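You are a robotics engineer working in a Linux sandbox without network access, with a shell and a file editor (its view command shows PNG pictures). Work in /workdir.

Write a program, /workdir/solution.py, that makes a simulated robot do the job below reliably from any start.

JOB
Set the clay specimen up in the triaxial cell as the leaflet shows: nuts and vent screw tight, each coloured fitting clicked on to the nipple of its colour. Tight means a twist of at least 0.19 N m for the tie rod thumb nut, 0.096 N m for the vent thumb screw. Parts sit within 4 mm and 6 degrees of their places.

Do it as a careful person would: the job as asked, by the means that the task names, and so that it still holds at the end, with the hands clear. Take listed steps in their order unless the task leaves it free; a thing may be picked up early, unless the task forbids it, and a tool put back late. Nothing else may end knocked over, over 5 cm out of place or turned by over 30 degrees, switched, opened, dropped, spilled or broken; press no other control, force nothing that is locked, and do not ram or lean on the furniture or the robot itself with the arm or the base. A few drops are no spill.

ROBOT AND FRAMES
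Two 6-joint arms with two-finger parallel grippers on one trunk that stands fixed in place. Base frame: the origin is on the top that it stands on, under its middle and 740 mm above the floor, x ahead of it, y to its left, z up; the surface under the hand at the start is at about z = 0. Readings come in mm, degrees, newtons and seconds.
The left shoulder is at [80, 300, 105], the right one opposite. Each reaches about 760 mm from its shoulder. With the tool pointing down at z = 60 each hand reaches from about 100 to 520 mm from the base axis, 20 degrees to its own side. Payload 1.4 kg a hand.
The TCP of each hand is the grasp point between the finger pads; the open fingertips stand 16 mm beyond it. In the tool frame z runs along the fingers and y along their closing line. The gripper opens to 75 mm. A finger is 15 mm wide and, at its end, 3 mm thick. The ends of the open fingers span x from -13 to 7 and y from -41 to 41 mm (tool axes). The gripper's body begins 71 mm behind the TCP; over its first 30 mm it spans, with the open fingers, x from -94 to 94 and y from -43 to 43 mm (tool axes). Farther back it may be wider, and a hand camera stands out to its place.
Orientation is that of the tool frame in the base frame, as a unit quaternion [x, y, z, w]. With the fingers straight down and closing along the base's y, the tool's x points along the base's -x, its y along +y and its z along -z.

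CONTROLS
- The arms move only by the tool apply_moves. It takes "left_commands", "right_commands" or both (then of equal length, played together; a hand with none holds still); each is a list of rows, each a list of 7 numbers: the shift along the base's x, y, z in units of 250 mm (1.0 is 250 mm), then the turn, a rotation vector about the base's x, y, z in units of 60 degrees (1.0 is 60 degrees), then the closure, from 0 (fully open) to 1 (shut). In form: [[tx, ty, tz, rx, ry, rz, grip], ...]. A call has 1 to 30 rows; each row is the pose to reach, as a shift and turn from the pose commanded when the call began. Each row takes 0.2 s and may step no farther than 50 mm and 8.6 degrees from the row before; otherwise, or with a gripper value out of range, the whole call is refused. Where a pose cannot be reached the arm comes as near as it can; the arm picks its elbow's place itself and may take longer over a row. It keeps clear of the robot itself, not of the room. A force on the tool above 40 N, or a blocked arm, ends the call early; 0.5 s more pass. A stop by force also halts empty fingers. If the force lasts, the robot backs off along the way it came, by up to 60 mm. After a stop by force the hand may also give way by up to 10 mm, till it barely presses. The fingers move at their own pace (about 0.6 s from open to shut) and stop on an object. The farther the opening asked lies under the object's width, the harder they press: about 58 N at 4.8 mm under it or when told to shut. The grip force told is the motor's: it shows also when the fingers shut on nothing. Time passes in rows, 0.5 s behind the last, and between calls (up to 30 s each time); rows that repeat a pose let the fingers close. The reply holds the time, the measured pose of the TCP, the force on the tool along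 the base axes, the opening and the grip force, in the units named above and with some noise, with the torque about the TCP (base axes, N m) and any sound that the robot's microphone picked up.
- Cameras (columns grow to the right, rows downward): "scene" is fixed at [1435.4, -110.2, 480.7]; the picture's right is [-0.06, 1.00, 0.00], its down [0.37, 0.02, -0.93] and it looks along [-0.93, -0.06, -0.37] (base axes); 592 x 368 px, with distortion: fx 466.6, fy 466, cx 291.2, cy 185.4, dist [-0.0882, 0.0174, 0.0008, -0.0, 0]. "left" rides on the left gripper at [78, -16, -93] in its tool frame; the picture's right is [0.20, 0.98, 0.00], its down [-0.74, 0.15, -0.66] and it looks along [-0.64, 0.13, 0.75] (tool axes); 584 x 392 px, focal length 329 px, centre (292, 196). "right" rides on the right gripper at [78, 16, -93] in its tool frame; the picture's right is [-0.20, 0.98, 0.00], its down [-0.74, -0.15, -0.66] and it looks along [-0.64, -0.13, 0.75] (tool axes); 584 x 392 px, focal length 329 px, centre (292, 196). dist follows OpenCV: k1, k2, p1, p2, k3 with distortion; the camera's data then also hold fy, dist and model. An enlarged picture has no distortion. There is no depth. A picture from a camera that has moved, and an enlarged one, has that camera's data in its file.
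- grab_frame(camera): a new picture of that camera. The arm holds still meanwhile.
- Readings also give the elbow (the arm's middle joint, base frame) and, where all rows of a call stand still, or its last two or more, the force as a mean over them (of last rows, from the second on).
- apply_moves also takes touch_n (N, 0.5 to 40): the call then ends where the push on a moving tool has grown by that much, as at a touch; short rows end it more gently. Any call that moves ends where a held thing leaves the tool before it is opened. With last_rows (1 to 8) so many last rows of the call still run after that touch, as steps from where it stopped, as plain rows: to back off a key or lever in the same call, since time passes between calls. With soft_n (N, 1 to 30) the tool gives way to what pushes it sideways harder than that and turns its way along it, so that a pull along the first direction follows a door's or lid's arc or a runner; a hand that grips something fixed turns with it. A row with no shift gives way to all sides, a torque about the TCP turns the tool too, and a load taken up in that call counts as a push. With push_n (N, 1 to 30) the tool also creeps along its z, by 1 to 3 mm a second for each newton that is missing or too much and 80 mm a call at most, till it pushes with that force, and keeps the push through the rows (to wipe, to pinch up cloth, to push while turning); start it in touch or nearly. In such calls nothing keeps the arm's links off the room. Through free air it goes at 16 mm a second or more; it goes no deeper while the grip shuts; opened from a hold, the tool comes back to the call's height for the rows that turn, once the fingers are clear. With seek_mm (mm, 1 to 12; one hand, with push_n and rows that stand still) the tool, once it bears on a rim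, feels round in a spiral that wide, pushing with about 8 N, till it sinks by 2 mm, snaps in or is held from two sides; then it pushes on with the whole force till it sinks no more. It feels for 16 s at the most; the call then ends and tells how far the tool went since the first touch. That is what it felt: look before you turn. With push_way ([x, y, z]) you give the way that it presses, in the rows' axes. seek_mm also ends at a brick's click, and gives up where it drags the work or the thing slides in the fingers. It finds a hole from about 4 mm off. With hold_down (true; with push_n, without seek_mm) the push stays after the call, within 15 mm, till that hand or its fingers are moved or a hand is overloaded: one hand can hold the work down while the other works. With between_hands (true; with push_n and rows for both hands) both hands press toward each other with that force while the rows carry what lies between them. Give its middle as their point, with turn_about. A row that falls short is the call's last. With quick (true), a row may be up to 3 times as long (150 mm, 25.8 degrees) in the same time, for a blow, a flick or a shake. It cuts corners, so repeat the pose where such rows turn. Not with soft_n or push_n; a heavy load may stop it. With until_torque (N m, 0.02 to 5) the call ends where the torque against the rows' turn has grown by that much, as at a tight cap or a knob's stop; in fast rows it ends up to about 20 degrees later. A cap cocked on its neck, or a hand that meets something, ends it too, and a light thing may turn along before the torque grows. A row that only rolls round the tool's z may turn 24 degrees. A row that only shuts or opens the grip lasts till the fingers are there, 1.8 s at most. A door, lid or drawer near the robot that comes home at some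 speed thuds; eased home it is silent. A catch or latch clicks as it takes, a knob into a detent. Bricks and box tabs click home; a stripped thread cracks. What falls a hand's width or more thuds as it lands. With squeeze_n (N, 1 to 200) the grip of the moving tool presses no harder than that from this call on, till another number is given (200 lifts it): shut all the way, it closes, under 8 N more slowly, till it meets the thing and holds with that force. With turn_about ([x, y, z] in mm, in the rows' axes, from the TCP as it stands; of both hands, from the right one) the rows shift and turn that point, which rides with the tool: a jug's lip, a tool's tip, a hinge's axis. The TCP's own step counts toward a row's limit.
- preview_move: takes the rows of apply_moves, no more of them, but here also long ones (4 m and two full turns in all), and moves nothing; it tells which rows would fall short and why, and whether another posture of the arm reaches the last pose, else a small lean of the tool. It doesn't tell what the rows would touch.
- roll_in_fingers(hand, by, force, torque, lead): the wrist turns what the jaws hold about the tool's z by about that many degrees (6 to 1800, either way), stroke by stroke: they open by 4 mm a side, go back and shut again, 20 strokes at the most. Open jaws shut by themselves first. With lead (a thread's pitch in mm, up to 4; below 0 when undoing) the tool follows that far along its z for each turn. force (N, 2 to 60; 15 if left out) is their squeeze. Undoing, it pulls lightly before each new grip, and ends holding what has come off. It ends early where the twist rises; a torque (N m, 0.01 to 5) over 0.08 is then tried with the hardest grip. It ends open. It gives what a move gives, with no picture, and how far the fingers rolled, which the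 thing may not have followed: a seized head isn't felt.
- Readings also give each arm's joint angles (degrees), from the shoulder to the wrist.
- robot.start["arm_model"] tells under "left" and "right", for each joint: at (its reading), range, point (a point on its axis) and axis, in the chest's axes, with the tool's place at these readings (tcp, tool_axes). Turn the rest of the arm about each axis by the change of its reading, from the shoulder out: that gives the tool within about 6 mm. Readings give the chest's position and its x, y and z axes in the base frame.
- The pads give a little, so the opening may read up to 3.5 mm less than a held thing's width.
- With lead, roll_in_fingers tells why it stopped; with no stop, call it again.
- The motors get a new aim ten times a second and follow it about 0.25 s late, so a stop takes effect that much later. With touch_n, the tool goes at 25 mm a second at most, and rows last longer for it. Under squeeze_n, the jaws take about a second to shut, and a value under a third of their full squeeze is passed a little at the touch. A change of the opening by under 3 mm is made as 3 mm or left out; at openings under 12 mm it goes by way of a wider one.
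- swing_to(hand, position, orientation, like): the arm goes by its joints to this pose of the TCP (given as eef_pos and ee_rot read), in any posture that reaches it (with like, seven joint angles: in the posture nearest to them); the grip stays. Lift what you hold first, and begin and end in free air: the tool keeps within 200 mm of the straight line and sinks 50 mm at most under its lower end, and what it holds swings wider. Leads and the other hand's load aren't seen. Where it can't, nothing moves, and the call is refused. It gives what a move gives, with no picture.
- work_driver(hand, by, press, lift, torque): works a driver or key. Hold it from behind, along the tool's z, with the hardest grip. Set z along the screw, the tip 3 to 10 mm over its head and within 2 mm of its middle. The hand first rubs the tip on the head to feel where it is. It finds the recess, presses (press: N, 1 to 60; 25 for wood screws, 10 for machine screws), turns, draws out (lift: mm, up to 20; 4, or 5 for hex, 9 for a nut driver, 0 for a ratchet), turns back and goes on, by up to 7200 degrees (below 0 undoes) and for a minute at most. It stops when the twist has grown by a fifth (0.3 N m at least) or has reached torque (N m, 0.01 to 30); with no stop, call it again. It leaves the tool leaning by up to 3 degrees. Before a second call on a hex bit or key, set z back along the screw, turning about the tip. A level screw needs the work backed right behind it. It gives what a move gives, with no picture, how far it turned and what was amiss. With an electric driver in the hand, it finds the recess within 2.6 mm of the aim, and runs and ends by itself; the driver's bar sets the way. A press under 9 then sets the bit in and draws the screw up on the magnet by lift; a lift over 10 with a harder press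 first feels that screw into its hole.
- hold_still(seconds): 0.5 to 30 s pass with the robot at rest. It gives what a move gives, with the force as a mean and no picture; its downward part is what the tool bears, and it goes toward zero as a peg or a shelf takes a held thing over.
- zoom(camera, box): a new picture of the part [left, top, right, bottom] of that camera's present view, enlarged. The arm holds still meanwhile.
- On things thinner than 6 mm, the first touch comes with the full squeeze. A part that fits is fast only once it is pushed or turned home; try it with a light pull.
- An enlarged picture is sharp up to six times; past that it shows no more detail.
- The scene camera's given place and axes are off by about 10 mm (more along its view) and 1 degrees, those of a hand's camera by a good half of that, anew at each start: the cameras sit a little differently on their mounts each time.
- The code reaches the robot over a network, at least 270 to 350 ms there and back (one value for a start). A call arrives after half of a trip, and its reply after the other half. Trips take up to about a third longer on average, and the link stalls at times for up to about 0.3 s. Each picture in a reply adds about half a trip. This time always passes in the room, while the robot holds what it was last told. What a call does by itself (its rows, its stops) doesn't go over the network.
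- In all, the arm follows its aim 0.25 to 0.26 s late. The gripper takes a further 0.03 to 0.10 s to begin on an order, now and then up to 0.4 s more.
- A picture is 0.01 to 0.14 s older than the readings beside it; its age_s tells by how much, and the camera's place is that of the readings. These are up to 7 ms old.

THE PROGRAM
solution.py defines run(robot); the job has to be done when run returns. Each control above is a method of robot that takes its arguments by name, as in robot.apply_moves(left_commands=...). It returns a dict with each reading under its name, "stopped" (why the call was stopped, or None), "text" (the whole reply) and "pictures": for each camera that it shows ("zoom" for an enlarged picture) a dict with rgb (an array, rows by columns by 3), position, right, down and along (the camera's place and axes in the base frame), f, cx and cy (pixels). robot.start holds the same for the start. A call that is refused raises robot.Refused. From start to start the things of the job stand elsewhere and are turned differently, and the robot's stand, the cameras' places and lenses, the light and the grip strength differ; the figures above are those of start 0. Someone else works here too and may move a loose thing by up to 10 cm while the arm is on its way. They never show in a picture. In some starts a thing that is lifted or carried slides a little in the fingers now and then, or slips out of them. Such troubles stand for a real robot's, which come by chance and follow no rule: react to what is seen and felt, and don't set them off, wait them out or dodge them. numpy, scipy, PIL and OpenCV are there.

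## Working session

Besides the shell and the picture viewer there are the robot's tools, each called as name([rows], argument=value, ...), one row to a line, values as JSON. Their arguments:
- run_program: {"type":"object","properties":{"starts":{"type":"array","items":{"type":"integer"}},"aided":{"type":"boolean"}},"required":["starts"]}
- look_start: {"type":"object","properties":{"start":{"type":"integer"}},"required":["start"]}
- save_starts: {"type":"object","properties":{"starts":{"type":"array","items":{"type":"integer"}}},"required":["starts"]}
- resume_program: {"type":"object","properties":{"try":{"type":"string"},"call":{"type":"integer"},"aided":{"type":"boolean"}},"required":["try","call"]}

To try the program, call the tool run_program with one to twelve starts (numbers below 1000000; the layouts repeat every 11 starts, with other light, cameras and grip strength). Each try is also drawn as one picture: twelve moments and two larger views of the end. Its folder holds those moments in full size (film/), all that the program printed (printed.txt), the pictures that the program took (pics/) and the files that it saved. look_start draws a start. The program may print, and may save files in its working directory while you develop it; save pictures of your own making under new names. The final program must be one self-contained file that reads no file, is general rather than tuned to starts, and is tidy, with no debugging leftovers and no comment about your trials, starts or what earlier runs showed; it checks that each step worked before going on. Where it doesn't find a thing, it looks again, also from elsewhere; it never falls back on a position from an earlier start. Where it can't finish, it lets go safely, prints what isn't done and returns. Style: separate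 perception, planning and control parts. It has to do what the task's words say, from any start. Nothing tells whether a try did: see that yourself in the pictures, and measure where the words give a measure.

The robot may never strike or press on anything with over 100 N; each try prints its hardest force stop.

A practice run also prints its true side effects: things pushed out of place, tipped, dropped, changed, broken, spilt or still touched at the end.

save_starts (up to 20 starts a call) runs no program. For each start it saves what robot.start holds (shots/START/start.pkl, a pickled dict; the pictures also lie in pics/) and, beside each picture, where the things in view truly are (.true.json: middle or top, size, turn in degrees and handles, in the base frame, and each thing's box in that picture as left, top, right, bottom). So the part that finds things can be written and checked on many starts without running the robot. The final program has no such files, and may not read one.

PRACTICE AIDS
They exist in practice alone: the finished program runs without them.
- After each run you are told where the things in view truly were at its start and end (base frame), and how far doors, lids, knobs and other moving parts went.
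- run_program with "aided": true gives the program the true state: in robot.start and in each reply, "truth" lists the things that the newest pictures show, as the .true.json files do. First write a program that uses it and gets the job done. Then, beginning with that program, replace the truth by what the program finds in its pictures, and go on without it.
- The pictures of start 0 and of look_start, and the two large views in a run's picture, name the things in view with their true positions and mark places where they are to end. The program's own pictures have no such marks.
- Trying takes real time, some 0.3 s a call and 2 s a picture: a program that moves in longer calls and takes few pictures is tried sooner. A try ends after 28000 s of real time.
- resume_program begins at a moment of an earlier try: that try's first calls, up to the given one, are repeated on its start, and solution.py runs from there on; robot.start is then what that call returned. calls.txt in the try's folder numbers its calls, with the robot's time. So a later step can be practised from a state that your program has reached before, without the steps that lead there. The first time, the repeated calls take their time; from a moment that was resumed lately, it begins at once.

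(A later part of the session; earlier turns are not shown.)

run_program(starts=[402,403,404,405,406,407,408,409,410,411,412])

```text
start 402: the program ran to its end; ended at 2326 s after 1371 calls; force stops 0; side effects: none; picture: runs/080_start402/film.png
truly, at the start (base frame, mm): triaxial cell base middle [417.0, -126.0, 99.0], turned 128.0 degrees; porous disc middle [762.0, -222.0, 20.0], turned 134.0 degrees; porous disc middle [713.0, -172.0, 20.0], turned 134.0 degrees; triaxial specimen middle [569.0, -25.0, 38.0], turned 160.0 degrees; loading pad middle [664.0, -122.0, 24.0], turned 134.0 degrees; cell chamber middle [468.0, -301.0, 71.0], turned 129.0 degrees; cell head middle [667.0, -357.0, 18.0], turned 128.0 degrees; tie rod washer middle [275.0, -2.0, 19.0], turned 143.0 degrees; loading ram middle [87.0, 52.0, 53.0], turned 143.0 degrees; tie rod thumb nut middle [233.0, -58.0, 16.0], turned 143.0 degrees; tie rod thumb nut middle [185.0, -22.0, 16.0], turned 143.0 degrees; tie rod thumb nut middle [137.0, 14.0, 16.0], turned 143.0 degrees; vent thumb screw middle [129.0, 108.0, 35.0], turned 143.0 degrees; cell line coupler middle [273.0, 183.0, 17.0], turned 134.0 degrees; back line coupler middle [400.0, 112.0, 17.0], turned 136.0 degrees; pore pressure sensor middle [362.0, 130.0, 25.0], turned 123.0 degrees
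truly, at the end (base frame, mm): triaxial cell base middle [417.0, -126.0, 99.0], turned 128.0 degrees; porous disc middle [396.0, -144.0, 126.0], turned 104.0 degrees; porous disc middle [396.0, -143.0, 42.0], turned 100.0 degrees; triaxial specimen middle [395.0, -144.0, 84.0], turned 144.0 degrees; loading pad middle [395.0, -144.0, 138.0], turned 71.0 degrees; cell chamber middle [394.0, -143.0, 93.0], turned 132.0 degrees; cell head middle [395.0, -143.0, 181.0], turned 128.0 degrees; tie rod washer middle [349.0, -178.0, 178.0], turned 112.0 degrees; tie rod washer middle [448.0, -165.0, 178.0], turned 106.0 degrees; tie rod washer middle [387.0, -85.0, 178.0], turned 104.0 degrees; loading ram middle [394.0, -143.0, 191.0], turned 77.0 degrees; tie rod thumb nut middle [349.0, -178.0, 188.0], turned 103.0 degrees; tie rod thumb nut middle [449.0, -165.0, 188.0], turned 82.0 degrees; tie rod thumb nut middle [387.0, -85.0, 188.0], turned 40.0 degrees; vent thumb screw middle [421.0, -123.0, 192.0], turned 36.0 degrees; cell line coupler middle [508.0, -121.0, 44.0], turned 151.0 degrees

start 403: the program ran to its end; ended at 2400 s after 1390 calls; force stops 0; side effects: none; picture: runs/080_start403/film.png
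truly, at the start (base frame, mm): triaxial cell base middle [396.0, -94.0, 99.0], turned 130.0 degrees; porous disc middle [800.0, -287.0, 20.0], turned 144.0 degrees; porous disc middle [743.0, -246.0, 20.0], turned 144.0 degrees; triaxial specimen middle [616.0, -8.0, 38.0], turned 105.0 degrees; loading pad middle [687.0, -205.0, 24.0], turned 144.0 degrees; cell chamber middle [530.0, -196.0, 71.0], turned 130.0 degrees; cell head middle [659.0, -379.0, 18.0], turned 158.0 degrees; loading ram middle [116.0, 144.0, 53.0], turned 143.0 degrees; tie rod thumb nut middle [261.0, 35.0, 16.0], turned 143.0 degrees; tie rod thumb nut middle [213.0, 71.0, 16.0], turned 143.0 degrees; tie rod thumb nut middle [165.0, 107.0, 16.0], turned 143.0 degrees; vent thumb screw middle [158.0, 200.0, 35.0], turned 143.0 degrees; cell line coupler middle [378.0, 212.0, 17.0], turned 168.0 degrees; back line coupler middle [458.0, 135.0, 17.0], turned 129.0 degrees; pore pressure sensor middle [414.0, 156.0, 25.0], turned 102.0 degrees; leaflet middle [440.0, -541.0, 133.0], turned 137.0 degrees
truly, at the end (base frame, mm): triaxial cell base middle [396.0, -94.0, 99.0], turned 130.0 degrees; porous disc middle [376.0, -112.0, 126.0], turned 128.0 degrees; porous disc middle [375.0, -112.0, 42.0], turned 129.0 degrees; triaxial specimen middle [376.0, -112.0, 84.0], turned 78.0 degrees; loading pad middle [376.0, -112.0, 138.0], turned 160.0 degrees; cell chamber middle [375.0, -112.0, 93.0], turned 94.0 degrees; cell head middle [374.0, -112.0, 181.0], turned 130.0 degrees; tie rod washer middle [429.0, -132.0, 178.0], turned 106.0 degrees; tie rod washer middle [330.0, -149.0, 178.0], turned 97.0 degrees; tie rod washer middle [365.0, -55.0, 178.0], turned 110.0 degrees; loading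 ram middle [374.0, -112.0, 191.0], turned 89.0 degrees; tie rod thumb nut middle [429.0, -132.0, 188.0], turned 102.0 degrees; tie rod thumb nut middle [330.0, -149.0, 188.0], turned 90.0 degrees; tie rod thumb nut middle [365.0, -55.0, 188.0], turned 39.0 degrees; vent thumb screw middle [400.0, -91.0, 192.0], turned 54.0 degrees; cell line coupler middle [487.0, -87.0, 44.0], turned 144.0 degrees

start 404: the program ran to its end; ended at 2622 s after 1487 calls; force stops 0; side effects: none; picture: runs/080_start404/film.png
truly, at the start (base frame, mm): triaxial cell base middle [474.0, -62.0, 99.0], turned 146.0 degrees; porous disc middle [753.0, -283.0, 20.0], turned 108.0 degrees; porous disc middle [732.0, -216.0, 20.0], turned 108.0 degrees; triaxial specimen middle [621.0, -118.0, 38.0], turned 127.0 degrees; loading pad middle [710.0, -150.0, 24.0], turned 108.0 degrees; cell chamber middle [551.0, -231.0, 71.0], turned 127.0 degrees; cell head middle [614.0, -384.0, 18.0], turned 127.0 degrees; loading ram middle [124.0, 159.0, 53.0], turned 121.0 degrees; tie rod thumb nut middle [217.0, 3.0, 16.0], turned 121.0 degrees; tie rod thumb nut middle [186.0, 54.0, 16.0], turned 121.0 degrees; tie rod thumb nut middle [155.0, 106.0, 16.0], turned 121.0 degrees; vent thumb screw middle [184.0, 195.0, 35.0], turned 121.0 degrees; cell line coupler middle [431.0, 169.0, 17.0], turned 155.0 degrees; back line coupler middle [408.0, 122.0, 17.0], turned 147.0 degrees; pore pressure sensor middle [345.0, 168.0, 25.0], turned 110.0 degrees; leaflet middle [420.0, -516.0, 133.0], turned 130.0 degrees
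truly, at the end (base frame, mm): triaxial cell base middle [473.0, -62.0, 99.0], turned 146.0 degrees; porous disc middle [460.0, -86.0, 126.0], turned 92.0 degrees; porous disc middle [459.0, -85.0, 42.0], turned 86.0 degrees; triaxial specimen middle [458.0, -85.0, 84.0], turned 81.0 degrees; loading pad middle [458.0, -86.0, 138.0], turned 121.0 degrees; cell chamber middle [458.0, -85.0, 93.0], turned 141.0 degrees; cell head middle [457.0, -86.0, 182.0], turned 146.0 degrees; tie rod washer middle [432.0, -34.0, 178.0], turned 104.0 degrees; tie rod washer middle [425.0, -133.0, 178.0], turned 78.0 degrees; tie rod washer middle [515.0, -89.0, 179.0], turned 72.0 degrees; loading ram middle [457.0, -86.0, 191.0], turned 67.0 degrees; tie rod thumb nut middle [426.0, -134.0, 188.0], turned 80.0 degrees; tie rod thumb nut middle [432.0, -33.0, 188.0], turned 39.0 degrees; tie rod thumb nut middle [516.0, -89.0, 188.0], turned 121.0 degrees; vent thumb screw middle [475.0, -58.0, 192.0], turned 42.0 degrees; cell line coupler middle [558.0, -29.0, 44.0], turned 166.0 degrees

start 405: the program ran to its end; ended at 2392 s after 1370 calls; force stops 0; side effects: none; picture: runs/080_start405/film.png
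truly, at the start (base frame, mm): triaxial cell base middle [413.0, -98.0, 99.0], turned 143.0 degrees; porous disc middle [802.0, -278.0, 20.0], turned 129.0 degrees; porous disc middle [758.0, -223.0, 20.0], turned 129.0 degrees; triaxial specimen middle [641.0, -69.0, 38.0], turned 147.0 degrees; loading pad middle [714.0, -169.0, 24.0], turned 129.0 degrees; cell chamber middle [509.0, -277.0, 71.0], turned 97.0 degrees; cell head middle [656.0, -381.0, 18.0], turned 139.0 degrees; loading ram middle [142.0, 152.0, 53.0], turned 116.0 degrees; tie rod thumb nut middle [224.0, -11.0, 16.0], turned 116.0 degrees; tie rod thumb nut middle [197.0, 43.0, 16.0], turned 116.0 degrees; tie rod thumb nut middle [170.0, 97.0, 16.0], turned 116.0 degrees; vent thumb screw middle [205.0, 183.0, 35.0], turned 116.0 degrees; cell line coupler middle [342.0, 178.0, 17.0], turned 156.0 degrees; back line coupler middle [411.0, 121.0, 17.0], turned 103.0 degrees; pore pressure sensor middle [455.0, 162.0, 25.0], turned 102.0 degrees; leaflet middle [485.0, -531.0, 133.0], turned 137.0 degrees
truly, at the end (base frame, mm): triaxial cell base middle [413.0, -98.0, 99.0], turned 144.0 degrees; porous disc middle [398.0, -121.0, 126.0], turned 140.0 degrees; porous disc middle [397.0, -121.0, 42.0], turned 141.0 degrees; triaxial specimen middle [395.0, -122.0, 84.0], turned 111.0 degrees; loading pad middle [398.0, -121.0, 138.0], turned 136.0 degrees; cell chamber middle [396.0, -121.0, 93.0], turned 131.0 degrees; cell head middle [396.0, -121.0, 181.0], turned 143.0 degrees; tie rod washer middle [362.0, -167.0, 178.0], turned 91.0 degrees; tie rod washer middle [374.0, -67.0, 178.0], turned 87.0 degrees; tie rod washer middle [454.0, -128.0, 178.0], turned 79.0 degrees; loading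 ram middle [396.0, -121.0, 191.0], turned 68.0 degrees; tie rod thumb nut middle [362.0, -167.0, 188.0], turned 71.0 degrees; tie rod thumb nut middle [454.0, -127.0, 188.0], turned 62.0 degrees; tie rod thumb nut middle [374.0, -67.0, 188.0], turned 44.0 degrees; vent thumb screw middle [416.0, -95.0, 192.0], turned 49.0 degrees; cell line coupler middle [499.0, -70.0, 44.0], turned 144.0 degrees

start 406: the program ran to its end; ended at 1229 s after 756 calls; force stops 0; side effects: tx chamber is still touched; picture: runs/080_start406/film.png
truly, at the start (base frame, mm): triaxial cell base middle [409.0, -94.0, 99.0], turned 145.0 degrees; porous disc middle [815.0, -264.0, 20.0], turned 128.0 degrees; porous disc middle [772.0, -209.0, 20.0], turned 128.0 degrees; triaxial specimen middle [648.0, -73.0, 38.0], turned 166.0 degrees; loading pad middle [729.0, -154.0, 24.0], turned 128.0 degrees; cell chamber middle [545.0, -268.0, 71.0], turned 119.0 degrees; cell head middle [668.0, -375.0, 18.0], turned 141.0 degrees; loading ram middle [123.0, 129.0, 53.0], turned 121.0 degrees; tie rod thumb nut middle [217.0, -26.0, 16.0], turned 121.0 degrees; tie rod thumb nut middle [186.0, 25.0, 16.0], turned 121.0 degrees; tie rod thumb nut middle [155.0, 76.0, 16.0], turned 121.0 degrees; vent thumb screw middle [183.0, 166.0, 35.0], turned 121.0 degrees; cell line coupler middle [400.0, 222.0, 17.0], turned 120.0 degrees; back line coupler middle [493.0, 89.0, 17.0], turned 119.0 degrees; pore pressure sensor middle [453.0, 174.0, 25.0], turned 161.0 degrees; leaflet middle [466.0, -519.0, 133.0], turned 124.0 degrees
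truly, at the end (base frame, mm): triaxial cell base middle [409.0, -96.0, 99.0], turned 144.0 degrees; porous disc middle [397.0, -118.0, 126.0], turned 159.0 degrees; porous disc middle [395.0, -119.0, 42.0], turned 160.0 degrees; triaxial specimen middle [395.0, -120.0, 84.0], turned 123.0 degrees; loading pad middle [396.0, -118.0, 138.0], turned 170.0 degrees; cell chamber middle [385.0, -122.0, 110.0], turned 135.0 degrees; cell head middle [668.0, -375.0, 18.0], turned 141.0 degrees; tie rod washer middle [277.0, 9.0, 19.0], turned 121.0 degrees; tie rod washer middle [246.0, 61.0, 19.0], turned 121.0 degrees; loading ram middle [122.0, 128.0, 53.0], turned 121.0 degrees; tie rod thumb nut middle [217.0, -27.0, 16.0], turned 121.0 degrees; tie rod thumb nut middle [186.0, 24.0, 16.0], turned 121.0 degrees; tie rod thumb nut middle [155.0, 76.0, 16.0], turned 121.0 degrees; vent thumb screw middle [183.0, 165.0, 35.0], turned 121.0 degrees; cell line coupler middle [494.0, -66.0, 44.0], turned 88.0 degrees; back line coupler middle [452.0, -35.0, 44.0], turned 102.0 degrees
Stopped: there is no free way for the right arm. Not done: the chamber, the head, washer 1, washer 2, washer 3, starting nut 1, running nut 1 down, starting nut 2, running nut 2 down, starting nut 3, running nut 3 down, tightening the nuts, starting the vent screw, running the vent screw down, tightening the vent screw, the ram

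start 407: the program ran to its end; ended at 2353 s after 1412 calls; force stops 0; side effects: none; picture: runs/080_start407/film.png
truly, at the start (base frame, mm): triaxial cell base middle [466.0, -96.0, 99.0], turned 136.0 degrees; porous disc middle [789.0, -250.0, 20.0], turned 145.0 degrees; porous disc middle [732.0, -209.0, 20.0], turned 145.0 degrees; triaxial specimen middle [587.0, -209.0, 38.0], turned 117.0 degrees; loading pad middle [675.0, -169.0, 24.0], turned 145.0 degrees; cell chamber middle [508.0, -280.0, 71.0], turned 135.0 degrees; cell head middle [676.0, -386.0, 18.0], turned 129.0 degrees; tie rod washer middle [271.0, 20.0, 19.0], turned 146.0 degrees; loading ram middle [81.0, 65.0, 53.0], turned 146.0 degrees; tie rod thumb nut middle [232.0, -38.0, 16.0], turned 146.0 degrees; tie rod thumb nut middle [182.0, -4.0, 16.0], turned 146.0 degrees; tie rod thumb nut middle [133.0, 30.0, 16.0], turned 146.0 degrees; vent thumb screw middle [121.0, 123.0, 35.0], turned 146.0 degrees; cell line coupler middle [354.0, 198.0, 17.0], turned 131.0 degrees; back line coupler middle [445.0, 121.0, 17.0], turned 154.0 degrees; pore pressure sensor middle [304.0, 159.0, 25.0], turned 124.0 degrees
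truly, at the end (base frame, mm): triaxial cell base middle [466.0, -96.0, 99.0], turned 136.0 degrees; porous disc middle [448.0, -117.0, 126.0], turned 137.0 degrees; porous disc middle [449.0, -116.0, 42.0], turned 137.0 degrees; triaxial specimen middle [448.0, -116.0, 84.0], turned 90.0 degrees; loading pad middle [448.0, -117.0, 138.0], turned 131.0 degrees; cell chamber middle [446.0, -117.0, 93.0], turned 135.0 degrees; cell head middle [447.0, -116.0, 181.0], turned 136.0 degrees; tie rod washer middle [503.0, -130.0, 178.0], turned 103.0 degrees; tie rod washer middle [407.0, -158.0, 178.0], turned 87.0 degrees; tie rod washer middle [430.0, -60.0, 178.0], turned 112.0 degrees; loading ram middle [446.0, -116.0, 191.0], turned 74.0 degrees; tie rod thumb nut middle [504.0, -130.0, 188.0], turned 103.0 degrees; tie rod thumb nut middle [407.0, -158.0, 188.0], turned 87.0 degrees; tie rod thumb nut middle [431.0, -61.0, 188.0], turned 41.0 degrees; vent thumb screw middle [469.0, -92.0, 192.0], turned 44.0 degrees; cell line coupler middle [555.0, -78.0, 44.0], turned 136.0 degrees

start 408: the program ran to its end; ended at 2648 s after 1550 calls; force stops 0; side effects: none; picture: runs/080_start408/film.png
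truly, at the start (base frame, mm): triaxial cell base middle [415.0, -95.0, 99.0], turned 145.0 degrees; porous disc middle [787.0, -209.0, 20.0], turned 143.0 degrees; porous disc middle [731.0, -167.0, 20.0], turned 143.0 degrees; triaxial specimen middle [572.0, -151.0, 38.0], turned 125.0 degrees; loading pad middle [674.0, -125.0, 24.0], turned 143.0 degrees; cell chamber middle [501.0, -281.0, 71.0], turned 145.0 degrees; cell head middle [666.0, -387.0, 18.0], turned 167.0 degrees; loading ram middle [110.0, 66.0, 53.0], turned 153.0 degrees; tie rod thumb nut middle [272.0, -17.0, 16.0], turned 153.0 degrees; tie rod thumb nut middle [219.0, 10.0, 16.0], turned 153.0 degrees; tie rod thumb nut middle [165.0, 38.0, 16.0], turned 153.0 degrees; vent thumb screw middle [142.0, 128.0, 35.0], turned 153.0 degrees; cell line coupler middle [318.0, 226.0, 17.0], turned 124.0 degrees; back line coupler middle [432.0, 111.0, 17.0], turned 152.0 degrees; pore pressure sensor middle [330.0, 132.0, 25.0], turned 168.0 degrees; leaflet middle [441.0, -508.0, 133.0], turned 126.0 degrees
truly, at the end (base frame, mm): triaxial cell base middle [414.0, -95.0, 99.0], turned 145.0 degrees; porous disc middle [399.0, -118.0, 126.0], turned 140.0 degrees; porous disc middle [399.0, -118.0, 42.0], turned 134.0 degrees; triaxial specimen middle [397.0, -118.0, 84.0], turned 86.0 degrees; loading pad middle [397.0, -118.0, 138.0], turned 138.0 degrees; cell chamber middle [397.0, -118.0, 93.0], turned 165.0 degrees; cell head middle [398.0, -118.0, 181.0], turned 145.0 degrees; tie rod washer middle [364.0, -165.0, 178.0], turned 126.0 degrees; tie rod washer middle [456.0, -123.0, 178.0], turned 116.0 degrees; tie rod washer middle [374.0, -64.0, 178.0], turned 103.0 degrees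; loading ram middle [398.0, -118.0, 191.0], turned 99.0 degrees; tie rod thumb nut middle [365.0, -165.0, 188.0], turned 113.0 degrees; tie rod thumb nut middle [456.0, -123.0, 188.0], turned 110.0 degrees; tie rod thumb nut middle [374.0, -65.0, 188.0], turned 38.0 degrees; vent thumb screw middle [417.0, -91.0, 192.0], turned 42.0 degrees; cell line coupler middle [500.0, -64.0, 44.0], turned 88.0 degrees

start 409: the program ran to its end; ended at 2447 s after 1414 calls; force stops 0; side effects: none; picture: runs/080_start409/film.png
truly, at the start (base frame, mm): triaxial cell base middle [426.0, -92.0, 99.0], turned 124.0 degrees; porous disc middle [779.0, -273.0, 20.0], turned 120.0 degrees; porous disc middle [744.0, -212.0, 20.0], turned 120.0 degrees; triaxial specimen middle [645.0, -62.0, 38.0], turned 151.0 degrees; loading pad middle [708.0, -152.0, 24.0], turned 120.0 degrees; cell chamber middle [547.0, -238.0, 71.0], turned 146.0 degrees; cell head middle [644.0, -351.0, 18.0], turned 137.0 degrees; loading ram middle [128.0, 158.0, 53.0], turned 122.0 degrees; tie rod thumb nut middle [225.0, 4.0, 16.0], turned 122.0 degrees; tie rod thumb nut middle [193.0, 54.0, 16.0], turned 122.0 degrees; tie rod thumb nut middle [161.0, 105.0, 16.0], turned 122.0 degrees; vent thumb screw middle [187.0, 195.0, 35.0], turned 122.0 degrees; cell line coupler middle [343.0, 177.0, 17.0], turned 109.0 degrees; back line coupler middle [444.0, 130.0, 17.0], turned 118.0 degrees; pore pressure sensor middle [444.0, 197.0, 25.0], turned 135.0 degrees; leaflet middle [446.0, -515.0, 133.0], turned 129.0 degrees
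truly, at the end (base frame, mm): triaxial cell base middle [426.0, -92.0, 99.0], turned 124.0 degrees; porous disc middle [404.0, -107.0, 126.0], turned 98.0 degrees; porous disc middle [403.0, -108.0, 42.0], turned 99.0 degrees; triaxial specimen middle [403.0, -107.0, 84.0], turned 82.0 degrees; loading pad middle [403.0, -107.0, 138.0], turned 107.0 degrees; cell chamber middle [402.0, -107.0, 93.0], turned 129.0 degrees; cell head middle [402.0, -107.0, 181.0], turned 124.0 degrees; tie rod washer middle [354.0, -139.0, 178.0], turned 91.0 degrees; tie rod washer middle [454.0, -133.0, 178.0], turned 92.0 degrees; tie rod washer middle [399.0, -49.0, 178.0], turned 104.0 degrees; loading ram middle [402.0, -107.0, 191.0], turned 74.0 degrees; tie rod thumb nut middle [354.0, -139.0, 188.0], turned 84.0 degrees; tie rod thumb nut middle [455.0, -133.0, 188.0], turned 65.0 degrees; tie rod thumb nut middle [399.0, -49.0, 188.0], turned 44.0 degrees; vent thumb screw middle [430.0, -89.0, 192.0], turned 44.0 degrees; cell line coupler middle [516.0, -94.0, 44.0], turned 100.0 degrees

start 410: the program ran to its end; ended at 2975 s after 1701 calls; force stops 0; side effects: none; picture: runs/080_start410/film.png
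truly, at the start (base frame, mm): triaxial cell base middle [413.0, -122.0, 99.0], turned 147.0 degrees; porous disc middle [773.0, -315.0, 20.0], turned 117.0 degrees; porous disc middle [741.0, -253.0, 20.0], turned 117.0 degrees; triaxial specimen middle [631.0, -25.0, 38.0], turned 157.0 degrees; loading pad middle [710.0, -190.0, 24.0], turned 117.0 degrees; cell chamber middle [556.0, -274.0, 71.0], turned 143.0 degrees; cell head middle [644.0, -413.0, 18.0], turned 136.0 degrees; tie rod washer middle [306.0, 62.0, 19.0], turned 145.0 degrees; loading ram middle [117.0, 111.0, 53.0], turned 145.0 degrees; tie rod thumb nut middle [265.0, 5.0, 16.0], turned 145.0 degrees; tie rod thumb nut middle [216.0, 40.0, 16.0], turned 145.0 degrees; tie rod thumb nut middle [167.0, 75.0, 16.0], turned 145.0 degrees; vent thumb screw middle [158.0, 168.0, 35.0], turned 145.0 degrees; cell line coupler middle [350.0, 212.0, 17.0], turned 169.0 degrees; back line coupler middle [455.0, 73.0, 17.0], turned 161.0 degrees; pore pressure sensor middle [423.0, 163.0, 25.0], turned 158.0 degrees
truly, at the end (base frame, mm): triaxial cell base middle [413.0, -122.0, 99.0], turned 147.0 degrees; porous disc middle [398.0, -147.0, 126.0], turned 103.0 degrees; porous disc middle [399.0, -145.0, 42.0], turned 96.0 degrees; triaxial specimen middle [398.0, -145.0, 84.0], turned 153.0 degrees; loading pad middle [399.0, -146.0, 138.0], turned 134.0 degrees; cell chamber middle [397.0, -145.0, 93.0], turned 170.0 degrees; cell head middle [398.0, -145.0, 181.0], turned 146.0 degrees; tie rod washer middle [455.0, -149.0, 178.0], turned 90.0 degrees; tie rod washer middle [372.0, -93.0, 178.0], turned 85.0 degrees; loading ram middle [397.0, -145.0, 191.0], turned 84.0 degrees; tie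 rod thumb nut middle [366.0, -193.0, 188.0], turned 99.0 degrees; tie rod thumb nut middle [372.0, -93.0, 188.0], turned -165.0 degrees; tie rod thumb nut middle [456.0, -148.0, 188.0], turned 53.0 degrees; vent thumb screw middle [416.0, -117.0, 192.0], turned 42.0 degrees; cell line coupler middle [497.0, -88.0, 44.0], turned 180.0 degrees; back line coupler middle [454.0, -60.0, 44.0], turned 150.0 degrees

start 411: the program ran to its end; ended at 2666 s after 1588 calls; force stops 0; side effects: none; picture: runs/080_start411/film.png
truly, at the start (base frame, mm): triaxial cell base middle [431.0, -95.0, 99.0], turned 152.0 degrees; porous disc middle [746.0, -243.0, 20.0], turned 140.0 degrees; porous disc middle [692.0, -198.0, 20.0], turned 140.0 degrees; triaxial specimen middle [602.0, -16.0, 38.0], turned 128.0 degrees; loading pad middle [639.0, -153.0, 24.0], turned 140.0 degrees; cell chamber middle [578.0, -234.0, 71.0], turned 144.0 degrees; cell head middle [640.0, -374.0, 18.0], turned 136.0 degrees; loading ram middle [101.0, 49.0, 53.0], turned 162.0 degrees; tie rod thumb nut middle [274.0, -7.0, 16.0], turned 162.0 degrees; tie rod thumb nut middle [217.0, 11.0, 16.0], turned 162.0 degrees; tie rod thumb nut middle [160.0, 30.0, 16.0], turned 162.0 degrees; vent thumb screw middle [123.0, 116.0, 35.0], turned 162.0 degrees; cell line coupler middle [336.0, 165.0, 17.0], turned 133.0 degrees; back line coupler middle [461.0, 92.0, 17.0], turned 145.0 degrees; pore pressure sensor middle [421.0, 190.0, 25.0], turned 106.0 degrees; leaflet middle [424.0, -497.0, 133.0], turned 127.0 degrees
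truly, at the end (base frame, mm): triaxial cell base middle [431.0, -95.0, 99.0], turned 152.0 degrees; porous disc middle [418.0, -120.0, 126.0], turned 129.0 degrees; porous disc middle [418.0, -120.0, 42.0], turned 118.0 degrees; triaxial specimen middle [418.0, -120.0, 84.0], turned 63.0 degrees; loading pad middle [419.0, -120.0, 138.0], turned 123.0 degrees; cell chamber middle [417.0, -120.0, 93.0], turned 165.0 degrees; cell head middle [418.0, -120.0, 181.0], turned 151.0 degrees; tie rod washer middle [475.0, -118.0, 178.0], turned 137.0 degrees; tie rod washer middle [387.0, -70.0, 178.0], turned 89.0 degrees; loading ram middle [100.0, 39.0, 53.0], turned 153.0 degrees; tie rod thumb nut middle [390.0, -171.0, 188.0], turned 117.0 degrees; tie rod thumb nut middle [476.0, -118.0, 188.0], turned 117.0 degrees; tie rod thumb nut middle [387.0, -70.0, 188.0], turned 36.0 degrees; vent thumb screw middle [434.0, -91.0, 192.0], turned 94.0 degrees; cell line coupler middle [512.0, -54.0, 44.0], turned 121.0 degrees; back line coupler middle [466.0, -30.0, 44.0], turned 132.0 degrees
Stopped: the cell is not seen where it should be. Not done: the ram

start 412: the program ran to its end; ended at 2269 s after 1381 calls; force stops 0; side effects: none; picture: runs/080_start412/film.png
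truly, at the start (base frame, mm): triaxial cell base middle [421.0, -128.0, 99.0], turned 131.0 degrees; porous disc middle [762.0, -256.0, 20.0], turned 133.0 degrees; porous disc middle [714.0, -205.0, 20.0], turned 133.0 degrees; triaxial specimen middle [589.0, 15.0, 38.0], turned 127.0 degrees; loading pad middle [667.0, -154.0, 24.0], turned 133.0 degrees; cell chamber middle [569.0, -240.0, 71.0], turned 134.0 degrees; cell head middle [663.0, -366.0, 18.0], turned 135.0 degrees; tie rod washer middle [317.0, 29.0, 19.0], turned 144.0 degrees; tie rod washer middle [268.0, 65.0, 19.0], turned 144.0 degrees; loading ram middle [128.0, 81.0, 53.0], turned 144.0 degrees; tie rod thumb nut middle [275.0, -27.0, 16.0], turned 144.0 degrees; tie rod thumb nut middle [227.0, 8.0, 16.0], turned 144.0 degrees; tie rod thumb nut middle [178.0, 44.0, 16.0], turned 144.0 degrees; vent thumb screw middle [170.0, 137.0, 35.0], turned 144.0 degrees; cell line coupler middle [444.0, 171.0, 17.0], turned 120.0 degrees; back line coupler middle [428.0, 120.0, 17.0], turned 149.0 degrees
truly, at the end (base frame, mm): triaxial cell base middle [420.0, -128.0, 99.0], turned 131.0 degrees; porous disc middle [399.0, -146.0, 126.0], turned 132.0 degrees; porous disc middle [400.0, -146.0, 42.0], turned 127.0 degrees; triaxial specimen middle [399.0, -147.0, 84.0], turned 96.0 degrees; loading pad middle [399.0, -146.0, 138.0], turned 102.0 degrees; cell chamber middle [399.0, -146.0, 93.0], turned 121.0 degrees; cell head middle [399.0, -146.0, 181.0], turned 131.0 degrees; tie rod washer middle [453.0, -165.0, 178.0], turned 112.0 degrees; tie rod washer middle [355.0, -184.0, 178.0], turned 112.0 degrees; tie rod washer middle [388.0, -89.0, 178.0], turned 105.0 degrees; loading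 ram middle [399.0, -146.0, 191.0], turned 90.0 degrees; tie rod thumb nut middle [454.0, -165.0, 188.0], turned 96.0 degrees; tie rod thumb nut middle [355.0, -184.0, 188.0], turned 92.0 degrees; tie rod thumb nut middle [388.0, -89.0, 188.0], turned 40.0 degrees; vent thumb screw middle [424.0, -125.0, 192.0], turned 41.0 degrees; cell line coupler middle [510.0, -119.0, 44.0], turned 97.0 degrees
```

```bash
cd /workdir; for s in 402 403 404 405 406 407 408 409 410 411 412; do echo == $s $(tail -1 logs/080_start$s/log.txt); grep -E '!!!|left the tool|HANDY|PUT BACK|FEEL' logs/080_start$s/log.txt | cut -c1-130 | uniq | head -12; done; grep -cE "^== [0-9]+ ok" /tmp/d4.txt; grep -vE "^== [0-9]+ ok" /tmp/d4.txt | cut -c1-200 | head -12
```

```text
== 402 ## end t2326 c1371 real2883 cpu256
  FEEL True miss[-0.5 -0.2 -5.2] after -0.4,0.6,-2.9 0.5,0.0,0.3 0.5,0.0,0.4 0.7,0.9,-6.0 0.5,0.7,-4.5 -1.3,-1.0,-1.8 -1.0,-0.7,-0
  FEEL True miss[-0.8 -0.6 -6.7] after 1.0,0.3,2.9 1.1,0.0,-0.6 1.1,-0.0,-0.6 -0.1,0.9,-0.3 0.1,0.3,0.5 0.1,0.2,1.4 0.0,-0.4,-0.2 
  FEEL True miss[-0.2 -1.4 -6.8] after 0.4,-0.3,-2.0 0.2,-0.5,-0.9 0.2,-0.5,-0.9 0.9,-0.8,0.2 0.4,-1.0,0.4 0.4,-1.0,-0.0 0.3,-0.9,
  FEEL False miss[-4.7  0.1 -1.4] after -0.4,-0.7,2.1 -0.2,-0.7,2.4 -0.4,-1.1,0.5 1.0,-2.0,-3.1 1.1,-2.2,-2.1 0.4,-1.1,0.6 -0.4,-0
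== 403 ## end t2400 c1390 real2880 cpu260
  FEEL True miss[-0.6  0.3 -8. ] after -0.5,-0.4,2.5 -0.6,-0.2,0.1 -0.6,-0.2,-0.1 -1.4,-1.2,-1.3 -1.1,-1.4,0.1 -0.3,-1.6,-0.4 -0.6
  call610 t958 stopped in row 11 (right hand): the held thing left the tool
  !!! the head slipped out of the fingers set_head>install>put_head>start_on>go>travel>follow>play>play>pause>feel_load 
== 404 ## end t2621 c1487 real3150 cpu266
  FEEL True miss[-4.2  1.  -4. ] after 0.2,-1.0,-2.8 -0.2,-0.6,-0.2 -0.1,-0.5,-0.2 0.1,-0.4,-0.3 0.4,1.8,-0.5 0.4,2.0,-0.7 -0.4,0.
== 405 ## end t2391 c1370 real2799 cpu266
  FEEL True miss[-0.9 -1.1 -9.2] after 0.6,-0.8,1.6 -1.4,0.9,-3.4 -0.9,0.3,-3.0 -1.2,-2.5,1.7 -0.5,-1.6,1.7 -1.1,-0.5,-1.2 -1.1,-0
== 406 ## end t1229 c756 real1676 cpu317
  FEEL True miss[-0.2 -0.2 -4.8] after -0.9,0.1,-1.0 -0.6,-0.3,-0.2 -0.7,-0.2,0.2 -0.7,-1.5,2.3 -0.7,-1.4,1.8 -0.7,-1.0,0.3 -0.9,-
  PUT BACK
  FEEL False miss[-3.7  1.6 -0.2] after 0.7,0.3,0.3 -0.9,-0.7,-0.8 0.1,-0.1,-0.5 -0.2,-0.2,-0.5 0.3,0.0,-0.9 0.3,-0.0,0.5 0.5,0.1,
  FEEL False miss[-3.8  0.7 -0.4] after 0.2,0.0,0.0 0.5,0.0,2.4 1.2,0.2,3.0 -1.1,-1.4,-1.5 -1.1,-1.5,-0.6 0.9,-0.3,1.6 1.0,-0.2,1.
  FEEL False miss[-3.2  0.  -1.8] after -0.9,-1.3,-1.8 -0.7,-1.0,1.1 -0.2,-0.5,1.5 0.9,0.1,1.9 0.9,0.1,2.6 1.2,0.3,2.7 -0.1,1.3,2.
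  FEEL False miss[-4.8 -0.1  1.9] after -0.0,-1.2,1.3 0.7,-0.4,2.7 -0.4,-0.4,0.4 2.2,3.8,1.0 2.3,3.9,2.2 -1.5,3.0,1.3 -0.5,1.4,1.6
  !!! the chamber does not go on set_chamber>install>put_chamber>insert 
  !!! there is no free way for the right arm set_chamber>install>put_chamber>go>travel 
  PUT BACK
  !!! there is no free way for the right arm set_chamber>install>put_chamber>go>travel 
  PUT BACK
  !!! there is no free way for the right arm set_chamber>install>put_chamber>go>travel 
== 407 ## end t2353 c1412 real2946 cpu234
  FEEL True miss[-5.7 -1.7 -6.5] after 0.1,-0.6,2.6 -0.5,-0.1,-0.8 -0.6,-0.2,-0.2 -0.4,0.4,-8.4 -0.4,0.6,-5.3 -0.6,0.9,-4.2 0.3,0.
  FEEL True miss[-0.9 -0.6 -7.2] after 0.9,0.2,1.5 0.9,0.2,-1.6 0.9,0.2,-1.7 2.1,-1.1,-1.9 0.8,-2.0,-1.5 -0.5,-1.7,0.5 0.7,-0.9,-0
== 408 ## end t2648 c1550 real3170 cpu277
  !!! the red has slid far in the fingers connect>check_hold 
  PUT BACK
  FEEL True miss[-7.6  0.8 -9.6] after 0.2,-0.3,-3.2 -0.1,-0.5,-1.5 -0.1,-0.5,-1.5 -1.9,0.2,-0.1 -1.6,1.1,1.0 -1.2,0.9,2.1 0.1,1.6
== 409 ## end t2446 c1414 real3260 cpu314
  FEEL True miss[-0.5 -0.5 -7.7] after 2.3,-0.0,0.3 1.4,-0.2,-1.0 0.9,-0.0,-1.0 -0.0,0.8,1.1 -0.2,0.7,2.0 -0.9,0.3,1.2 -0.9,0.3,1.
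  FEEL True miss[ 0.6 -1.8 -6.7] after 0.6,-0.1,0.3 -0.6,-0.5,-0.2 -0.6,-0.6,-0.4 0.3,-0.5,-2.9 0.1,-0.8,-2.1 0.2,-0.7,-1.2 0.2,-0
== 410 ## end t2974 c1701 real3616 cpu402
  call213 t366 stopped in row 6 (right hand): the held thing left the tool
  !!! the chamber slipped out of the fingers park>stand>go>travel>follow>play>play>pause>feel_load 
  call880 t1397 stopped in row 7 (right hand): the held thing left the tool
  !!! the nut slipped out of the fingers start_nut>install>put_screw>start_on>go>travel>follow>play>play>pause>feel_load 
  !!! the nut is not on its seat start_nut>install 
  HANDY
  !!! the nut could not be gripped start_nut>install>put_screw>start_on>bring>fetch 
== 411 ## end t2666 c1588 real3466 cpu283
  FEEL True miss[ -6.8  -1.7 -12. ] after -0.2,0.4,0.1 -0.3,-0.0,1.1 -0.4,-0.2,1.1 0.6,0.9,-1.8 -0.6,-0.0,-0.8 0.9,-0.8,1.2 0.4,-0
  !!! the cell is not seen where it should be set_ram>install>put_ram>start_on>insert>insist -0.4,-0.6,-3.9 0.4,-0.6,-1.0 -0.3,-0.
  !!! the cell is not seen where it should be set_ram>install>put_ram>start_on>insert>insist -1.1,0.5,0.9 -1.0,0.4,-2.1 -0.8,0.0,-
  PUT BACK
  !!! the cell is not seen where it should be set_ram>install>put_ram>start_on>insert>insist -0.9,0.3,-2.7 -0.3,0.3,-0.7 -0.3,0.2,
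  !!! the cell is not seen where it should be set_ram>install>put_ram>start_on>insert>insist -0.0,-1.8,-3.1 1.2,-1.1,-1.0 1.2,-0.8
  PUT BACK
  !!! the cell is not seen where it should be set_ram>install>put_ram>start_on>insert>insist -0.2,0.2,-3.3 -0.2,0.2,-1.5 0.4,-0.7,
  !!! the cell is not seen where it should be set_ram>install>put_ram>start_on>insert>insist -0.3,-0.7,2.2 0.2,-0.7,-0.1 0.2,-0.3,
  PUT BACK
== 412 ## end t2269 c1381 real2899 cpu243
  FEEL True miss[-0.4 -0.8 -6.8] after 0.2,2.0,1.2 0.8,0.6,0.4 -1.7,-0.5,-2.8 -1.5,-0.5,-0.8 -0.6,-1.7,0.6 -0.8,-1.6,-0.9 -0.9,-1.
  FEEL True miss[-0.6 -1.6 -7.5] after -1.4,0.6,-0.3 -0.3,0.7,1.1 -0.2,0.8,1.3 0.5,-0.0,-1.4 -0.1,-0.3,-0.3 -0.3,-0.3,-0.6 -0.2,-0
54
  setting the specimen aside: 3s NONE NONE NONE NONE 0.80 az-48 t59 @[315. 160.] NONE aside ->az-54 aside HANDY 0.97 az66 t55 @[315. 160.] ->az66 
== 120 FAILED MOVED specimen [675. -69.] cpu20 base[ 448 -152]129 leaf[ 440 -516] rest[ 731 -217]149 tray[211 -23]137 head[ 632 -402]144 cham[ 544 -284] spec[619 -29] blue[395 122] red[350 159] yell[3
  the specimen: 5s aside 0.45 az36 t55 MOVED specimen [675. -69.] NONE NONE NONE NONE aside HANDY NONE NONE NONE NONE aside HANDY NONE NONE NONE NONE aside HANDY !the sp FAILED
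== 139 FAILED MOVED chamber [ 457. -308.] cpu196 base[ 406 -111]126 leaf[ 369 -497] rest[ 750 -231]144 tray[183  72]122 head[ 627 -372]168 cham[ 471 -252] spec[607  -7] blue[395 137] red[392 183] yell
  the head: 151s NONE aside 0.81 az-36 t48 0.86 az-24 t48 0.91 az-18 t48 0.95 az-12 t48 0.98 az0 t48 0.94 az6 t48 0.87 az6 t48 0.72 az6 t42 0.51 az6 t52 0.32 az18 t52  FAILED
== 154 FAILED MOVED chamber [ 574. -250.] cpu157 base[ 422 -105]128 leaf[ 384 -499] rest[ 729 -168]145 tray[223  48]125 head[ 672 -381]148 cham[ 555 -200] spec[619 -18] blue[475  97] red[359 201] yell
  the head: 129s NONE aside 0.81 az-36 t48 0.86 az-24 t48 0.91 az-18 t48 0.95 az-12 t48 0.98 az-6 t48 0.93 az0 t48 0.87 az6 t48 0.84 az12 t42 0.59 az18 t42 0.31 az24 t FAILED
```

```bash
cd /workdir; wc -l src/*.py; ls logs | tail -15; grep -E '!!!|## step|## end|Traceback|left the tool' logs/080_start406/log.txt | head -60
```

```text
   340 src/a_geometry.py
   181 src/b_parts.py
   464 src/d_fit.py
   277 src/d_sight.py
    89 src/e_kin.py
   143 src/f_hand.py
   193 src/g_plan.py
   529 src/g_tasks.py
   237 src/h_arm.py
   404 src/i_skills.py
   383 src/j_job.py
  3240 total
079_start396
080_start402
080_start403
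080_start404
080_start405
080_start406
080_start407
080_start408
080_start409
080_start410
080_start411
080_start412
lock0
lock1
lock2
  !!! the chamber does not go on set_chamber>install>put_chamber>insert 
  !!! there is no free way for the right arm set_chamber>install>put_chamber>go>travel 
  !!! there is no free way for the right arm set_chamber>install>put_chamber>go>travel 
  !!! there is no free way for the right arm set_chamber>install>put_chamber>go>travel 
  !!! there is no free way for the right arm set_chamber>install>put_chamber>go>travel 
  !!! there is no free way for the right arm set_chamber>install>put_chamber>go>travel 
## end t1229 c756 real1676 cpu317
```

```bash
cd /workdir; grep -E '!!!|## step|## end|Traceback|left the tool' logs/080_start411/log.txt | head -60; ls logs/080_start411 | head; cat dev/rp.py
```

```text
  !!! the cell is not seen where it should be set_ram>install>put_ram>start_on>insert>insist -0.4,-0.6,-3.9 0.4,-0.6,-1.0 -0.3,-0.7,-0.7
  !!! the cell is not seen where it should be set_ram>install>put_ram>start_on>insert>insist -1.1,0.5,0.9 -1.0,0.4,-2.1 -0.8,0.0,-2.1
  !!! the cell is not seen where it should be set_ram>install>put_ram>start_on>insert>insist -0.9,0.3,-2.7 -0.3,0.3,-0.7 -0.3,0.2,-0.6
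  !!! the cell is not seen where it should be set_ram>install>put_ram>start_on>insert>insist -0.0,-1.8,-3.1 1.2,-1.1,-1.0 1.2,-0.8,-0.9
  !!! the cell is not seen where it should be set_ram>install>put_ram>start_on>insert>insist -0.2,0.2,-3.3 -0.2,0.2,-1.5 0.4,-0.7,-0.3
  !!! the cell is not seen where it should be set_ram>install>put_ram>start_on>insert>insist -0.3,-0.7,2.2 0.2,-0.7,-0.1 0.2,-0.3,0.1
## end t2666 c1588 real3466 cpu283
1.pkl
10.pkl
100.pkl
101.pkl
102.pkl
103.pkl
104.pkl
105.pkl
106.pkl
107.pkl
"""offline replay of a logged look: job,res,views=replay(run,start,N)"""
import os; os.environ['OMP_NUM_THREADS']='1'
import sys,io; sys.path.insert(0,'/workdir/dev')
from tools import *
import sol
class Fake:
    class Refused(Exception): pass
    def __init__(s): s.q=[]
    def zoom(s,**k):
        n,p=s.q.pop(0)
        import glob
        fs=sorted(glob.glob(s.d+'/pics/*.png'),key=lambda f:int(os.path.basename(f).split('_')[0]))[3:]
        calls=[int(l.split()[0]) for l in open(s.d+'/calls.txt') if l.split()[-1] in('zoom','grab_frame')]
        if len(fs)!=len(calls): print('count mismatch',len(fs),len(calls))
        return {'pictures':{c:dict(d,rgb=cv2.imread(fs[calls.index(n)])[:,:,::-1].copy()) for c,d in p.items()}}
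    grab_frame=zoom
def unp(b,R):
    class U(pickle.Unpickler):
        def persistent_load(s,i):
            if i[0]=='robot': return R
            if i[0]=='img': return np.zeros(i[1],np.uint8)
            return getattr(sol,i[0])[i[1]]
    return U(io.BytesIO(b)).load()
def load(run,start,N):
    R=Fake(); R.d=f'/workdir/runs/{run:03d}_start{start}'
    st,pics=pickle.load(open(f'/workdir/logs/{run:03d}_start{start}/{N}.pkl','rb')); R.q=list(pics)
    J,(name,a,k)=unp(st,R); return J,name,a,k
def step(run,start,c):
    return unp(open(f'/workdir/logs/{run:03d}_start{start}/step{c}.pkl','rb').read(),Fake())[0]
LAST={}
_bf=Sight.best_fit
def bf(sights,free,*a):
    m=_bf(sights,free,*a); LAST.update(sights=sights,merit=m,free=free); return m
Sight.best_fit=staticmethod(bf)
def six(a,b): return f'{np.round(b.pos-a.pos,1)}{np.round(turn_of(b.rot@a.rot.T)/DEG,1)}'
def replay(run,start,N,show=True):
    J,name,a,k=load(run,start,N); arm=a[0]; h=arm.pose; g=arm.load and arm.held
    r=getattr(J.sight,name)(*a,**k)
    o=f'{start}#{N} {name} {LAST.get("merit",0):.2f} hand{six(h,arm.pose)}'
    if g: o+=f' grasp{np.round(arm.pose.rot@(arm.held.pos-g.pos),1)}{np.round(arm.pose.rot@turn_of(arm.held.rot@g.rot.T)/DEG,1)} net{np.round(turn_of(arm.held.rot@aim(0,0).T@aim(0,0))/DEG*0+arm.load.pose.lean,1)}'
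    print(o)
    return J,[draw(v,b,J.sight.bodies) for v,b in LAST['sights']] if show else None
```

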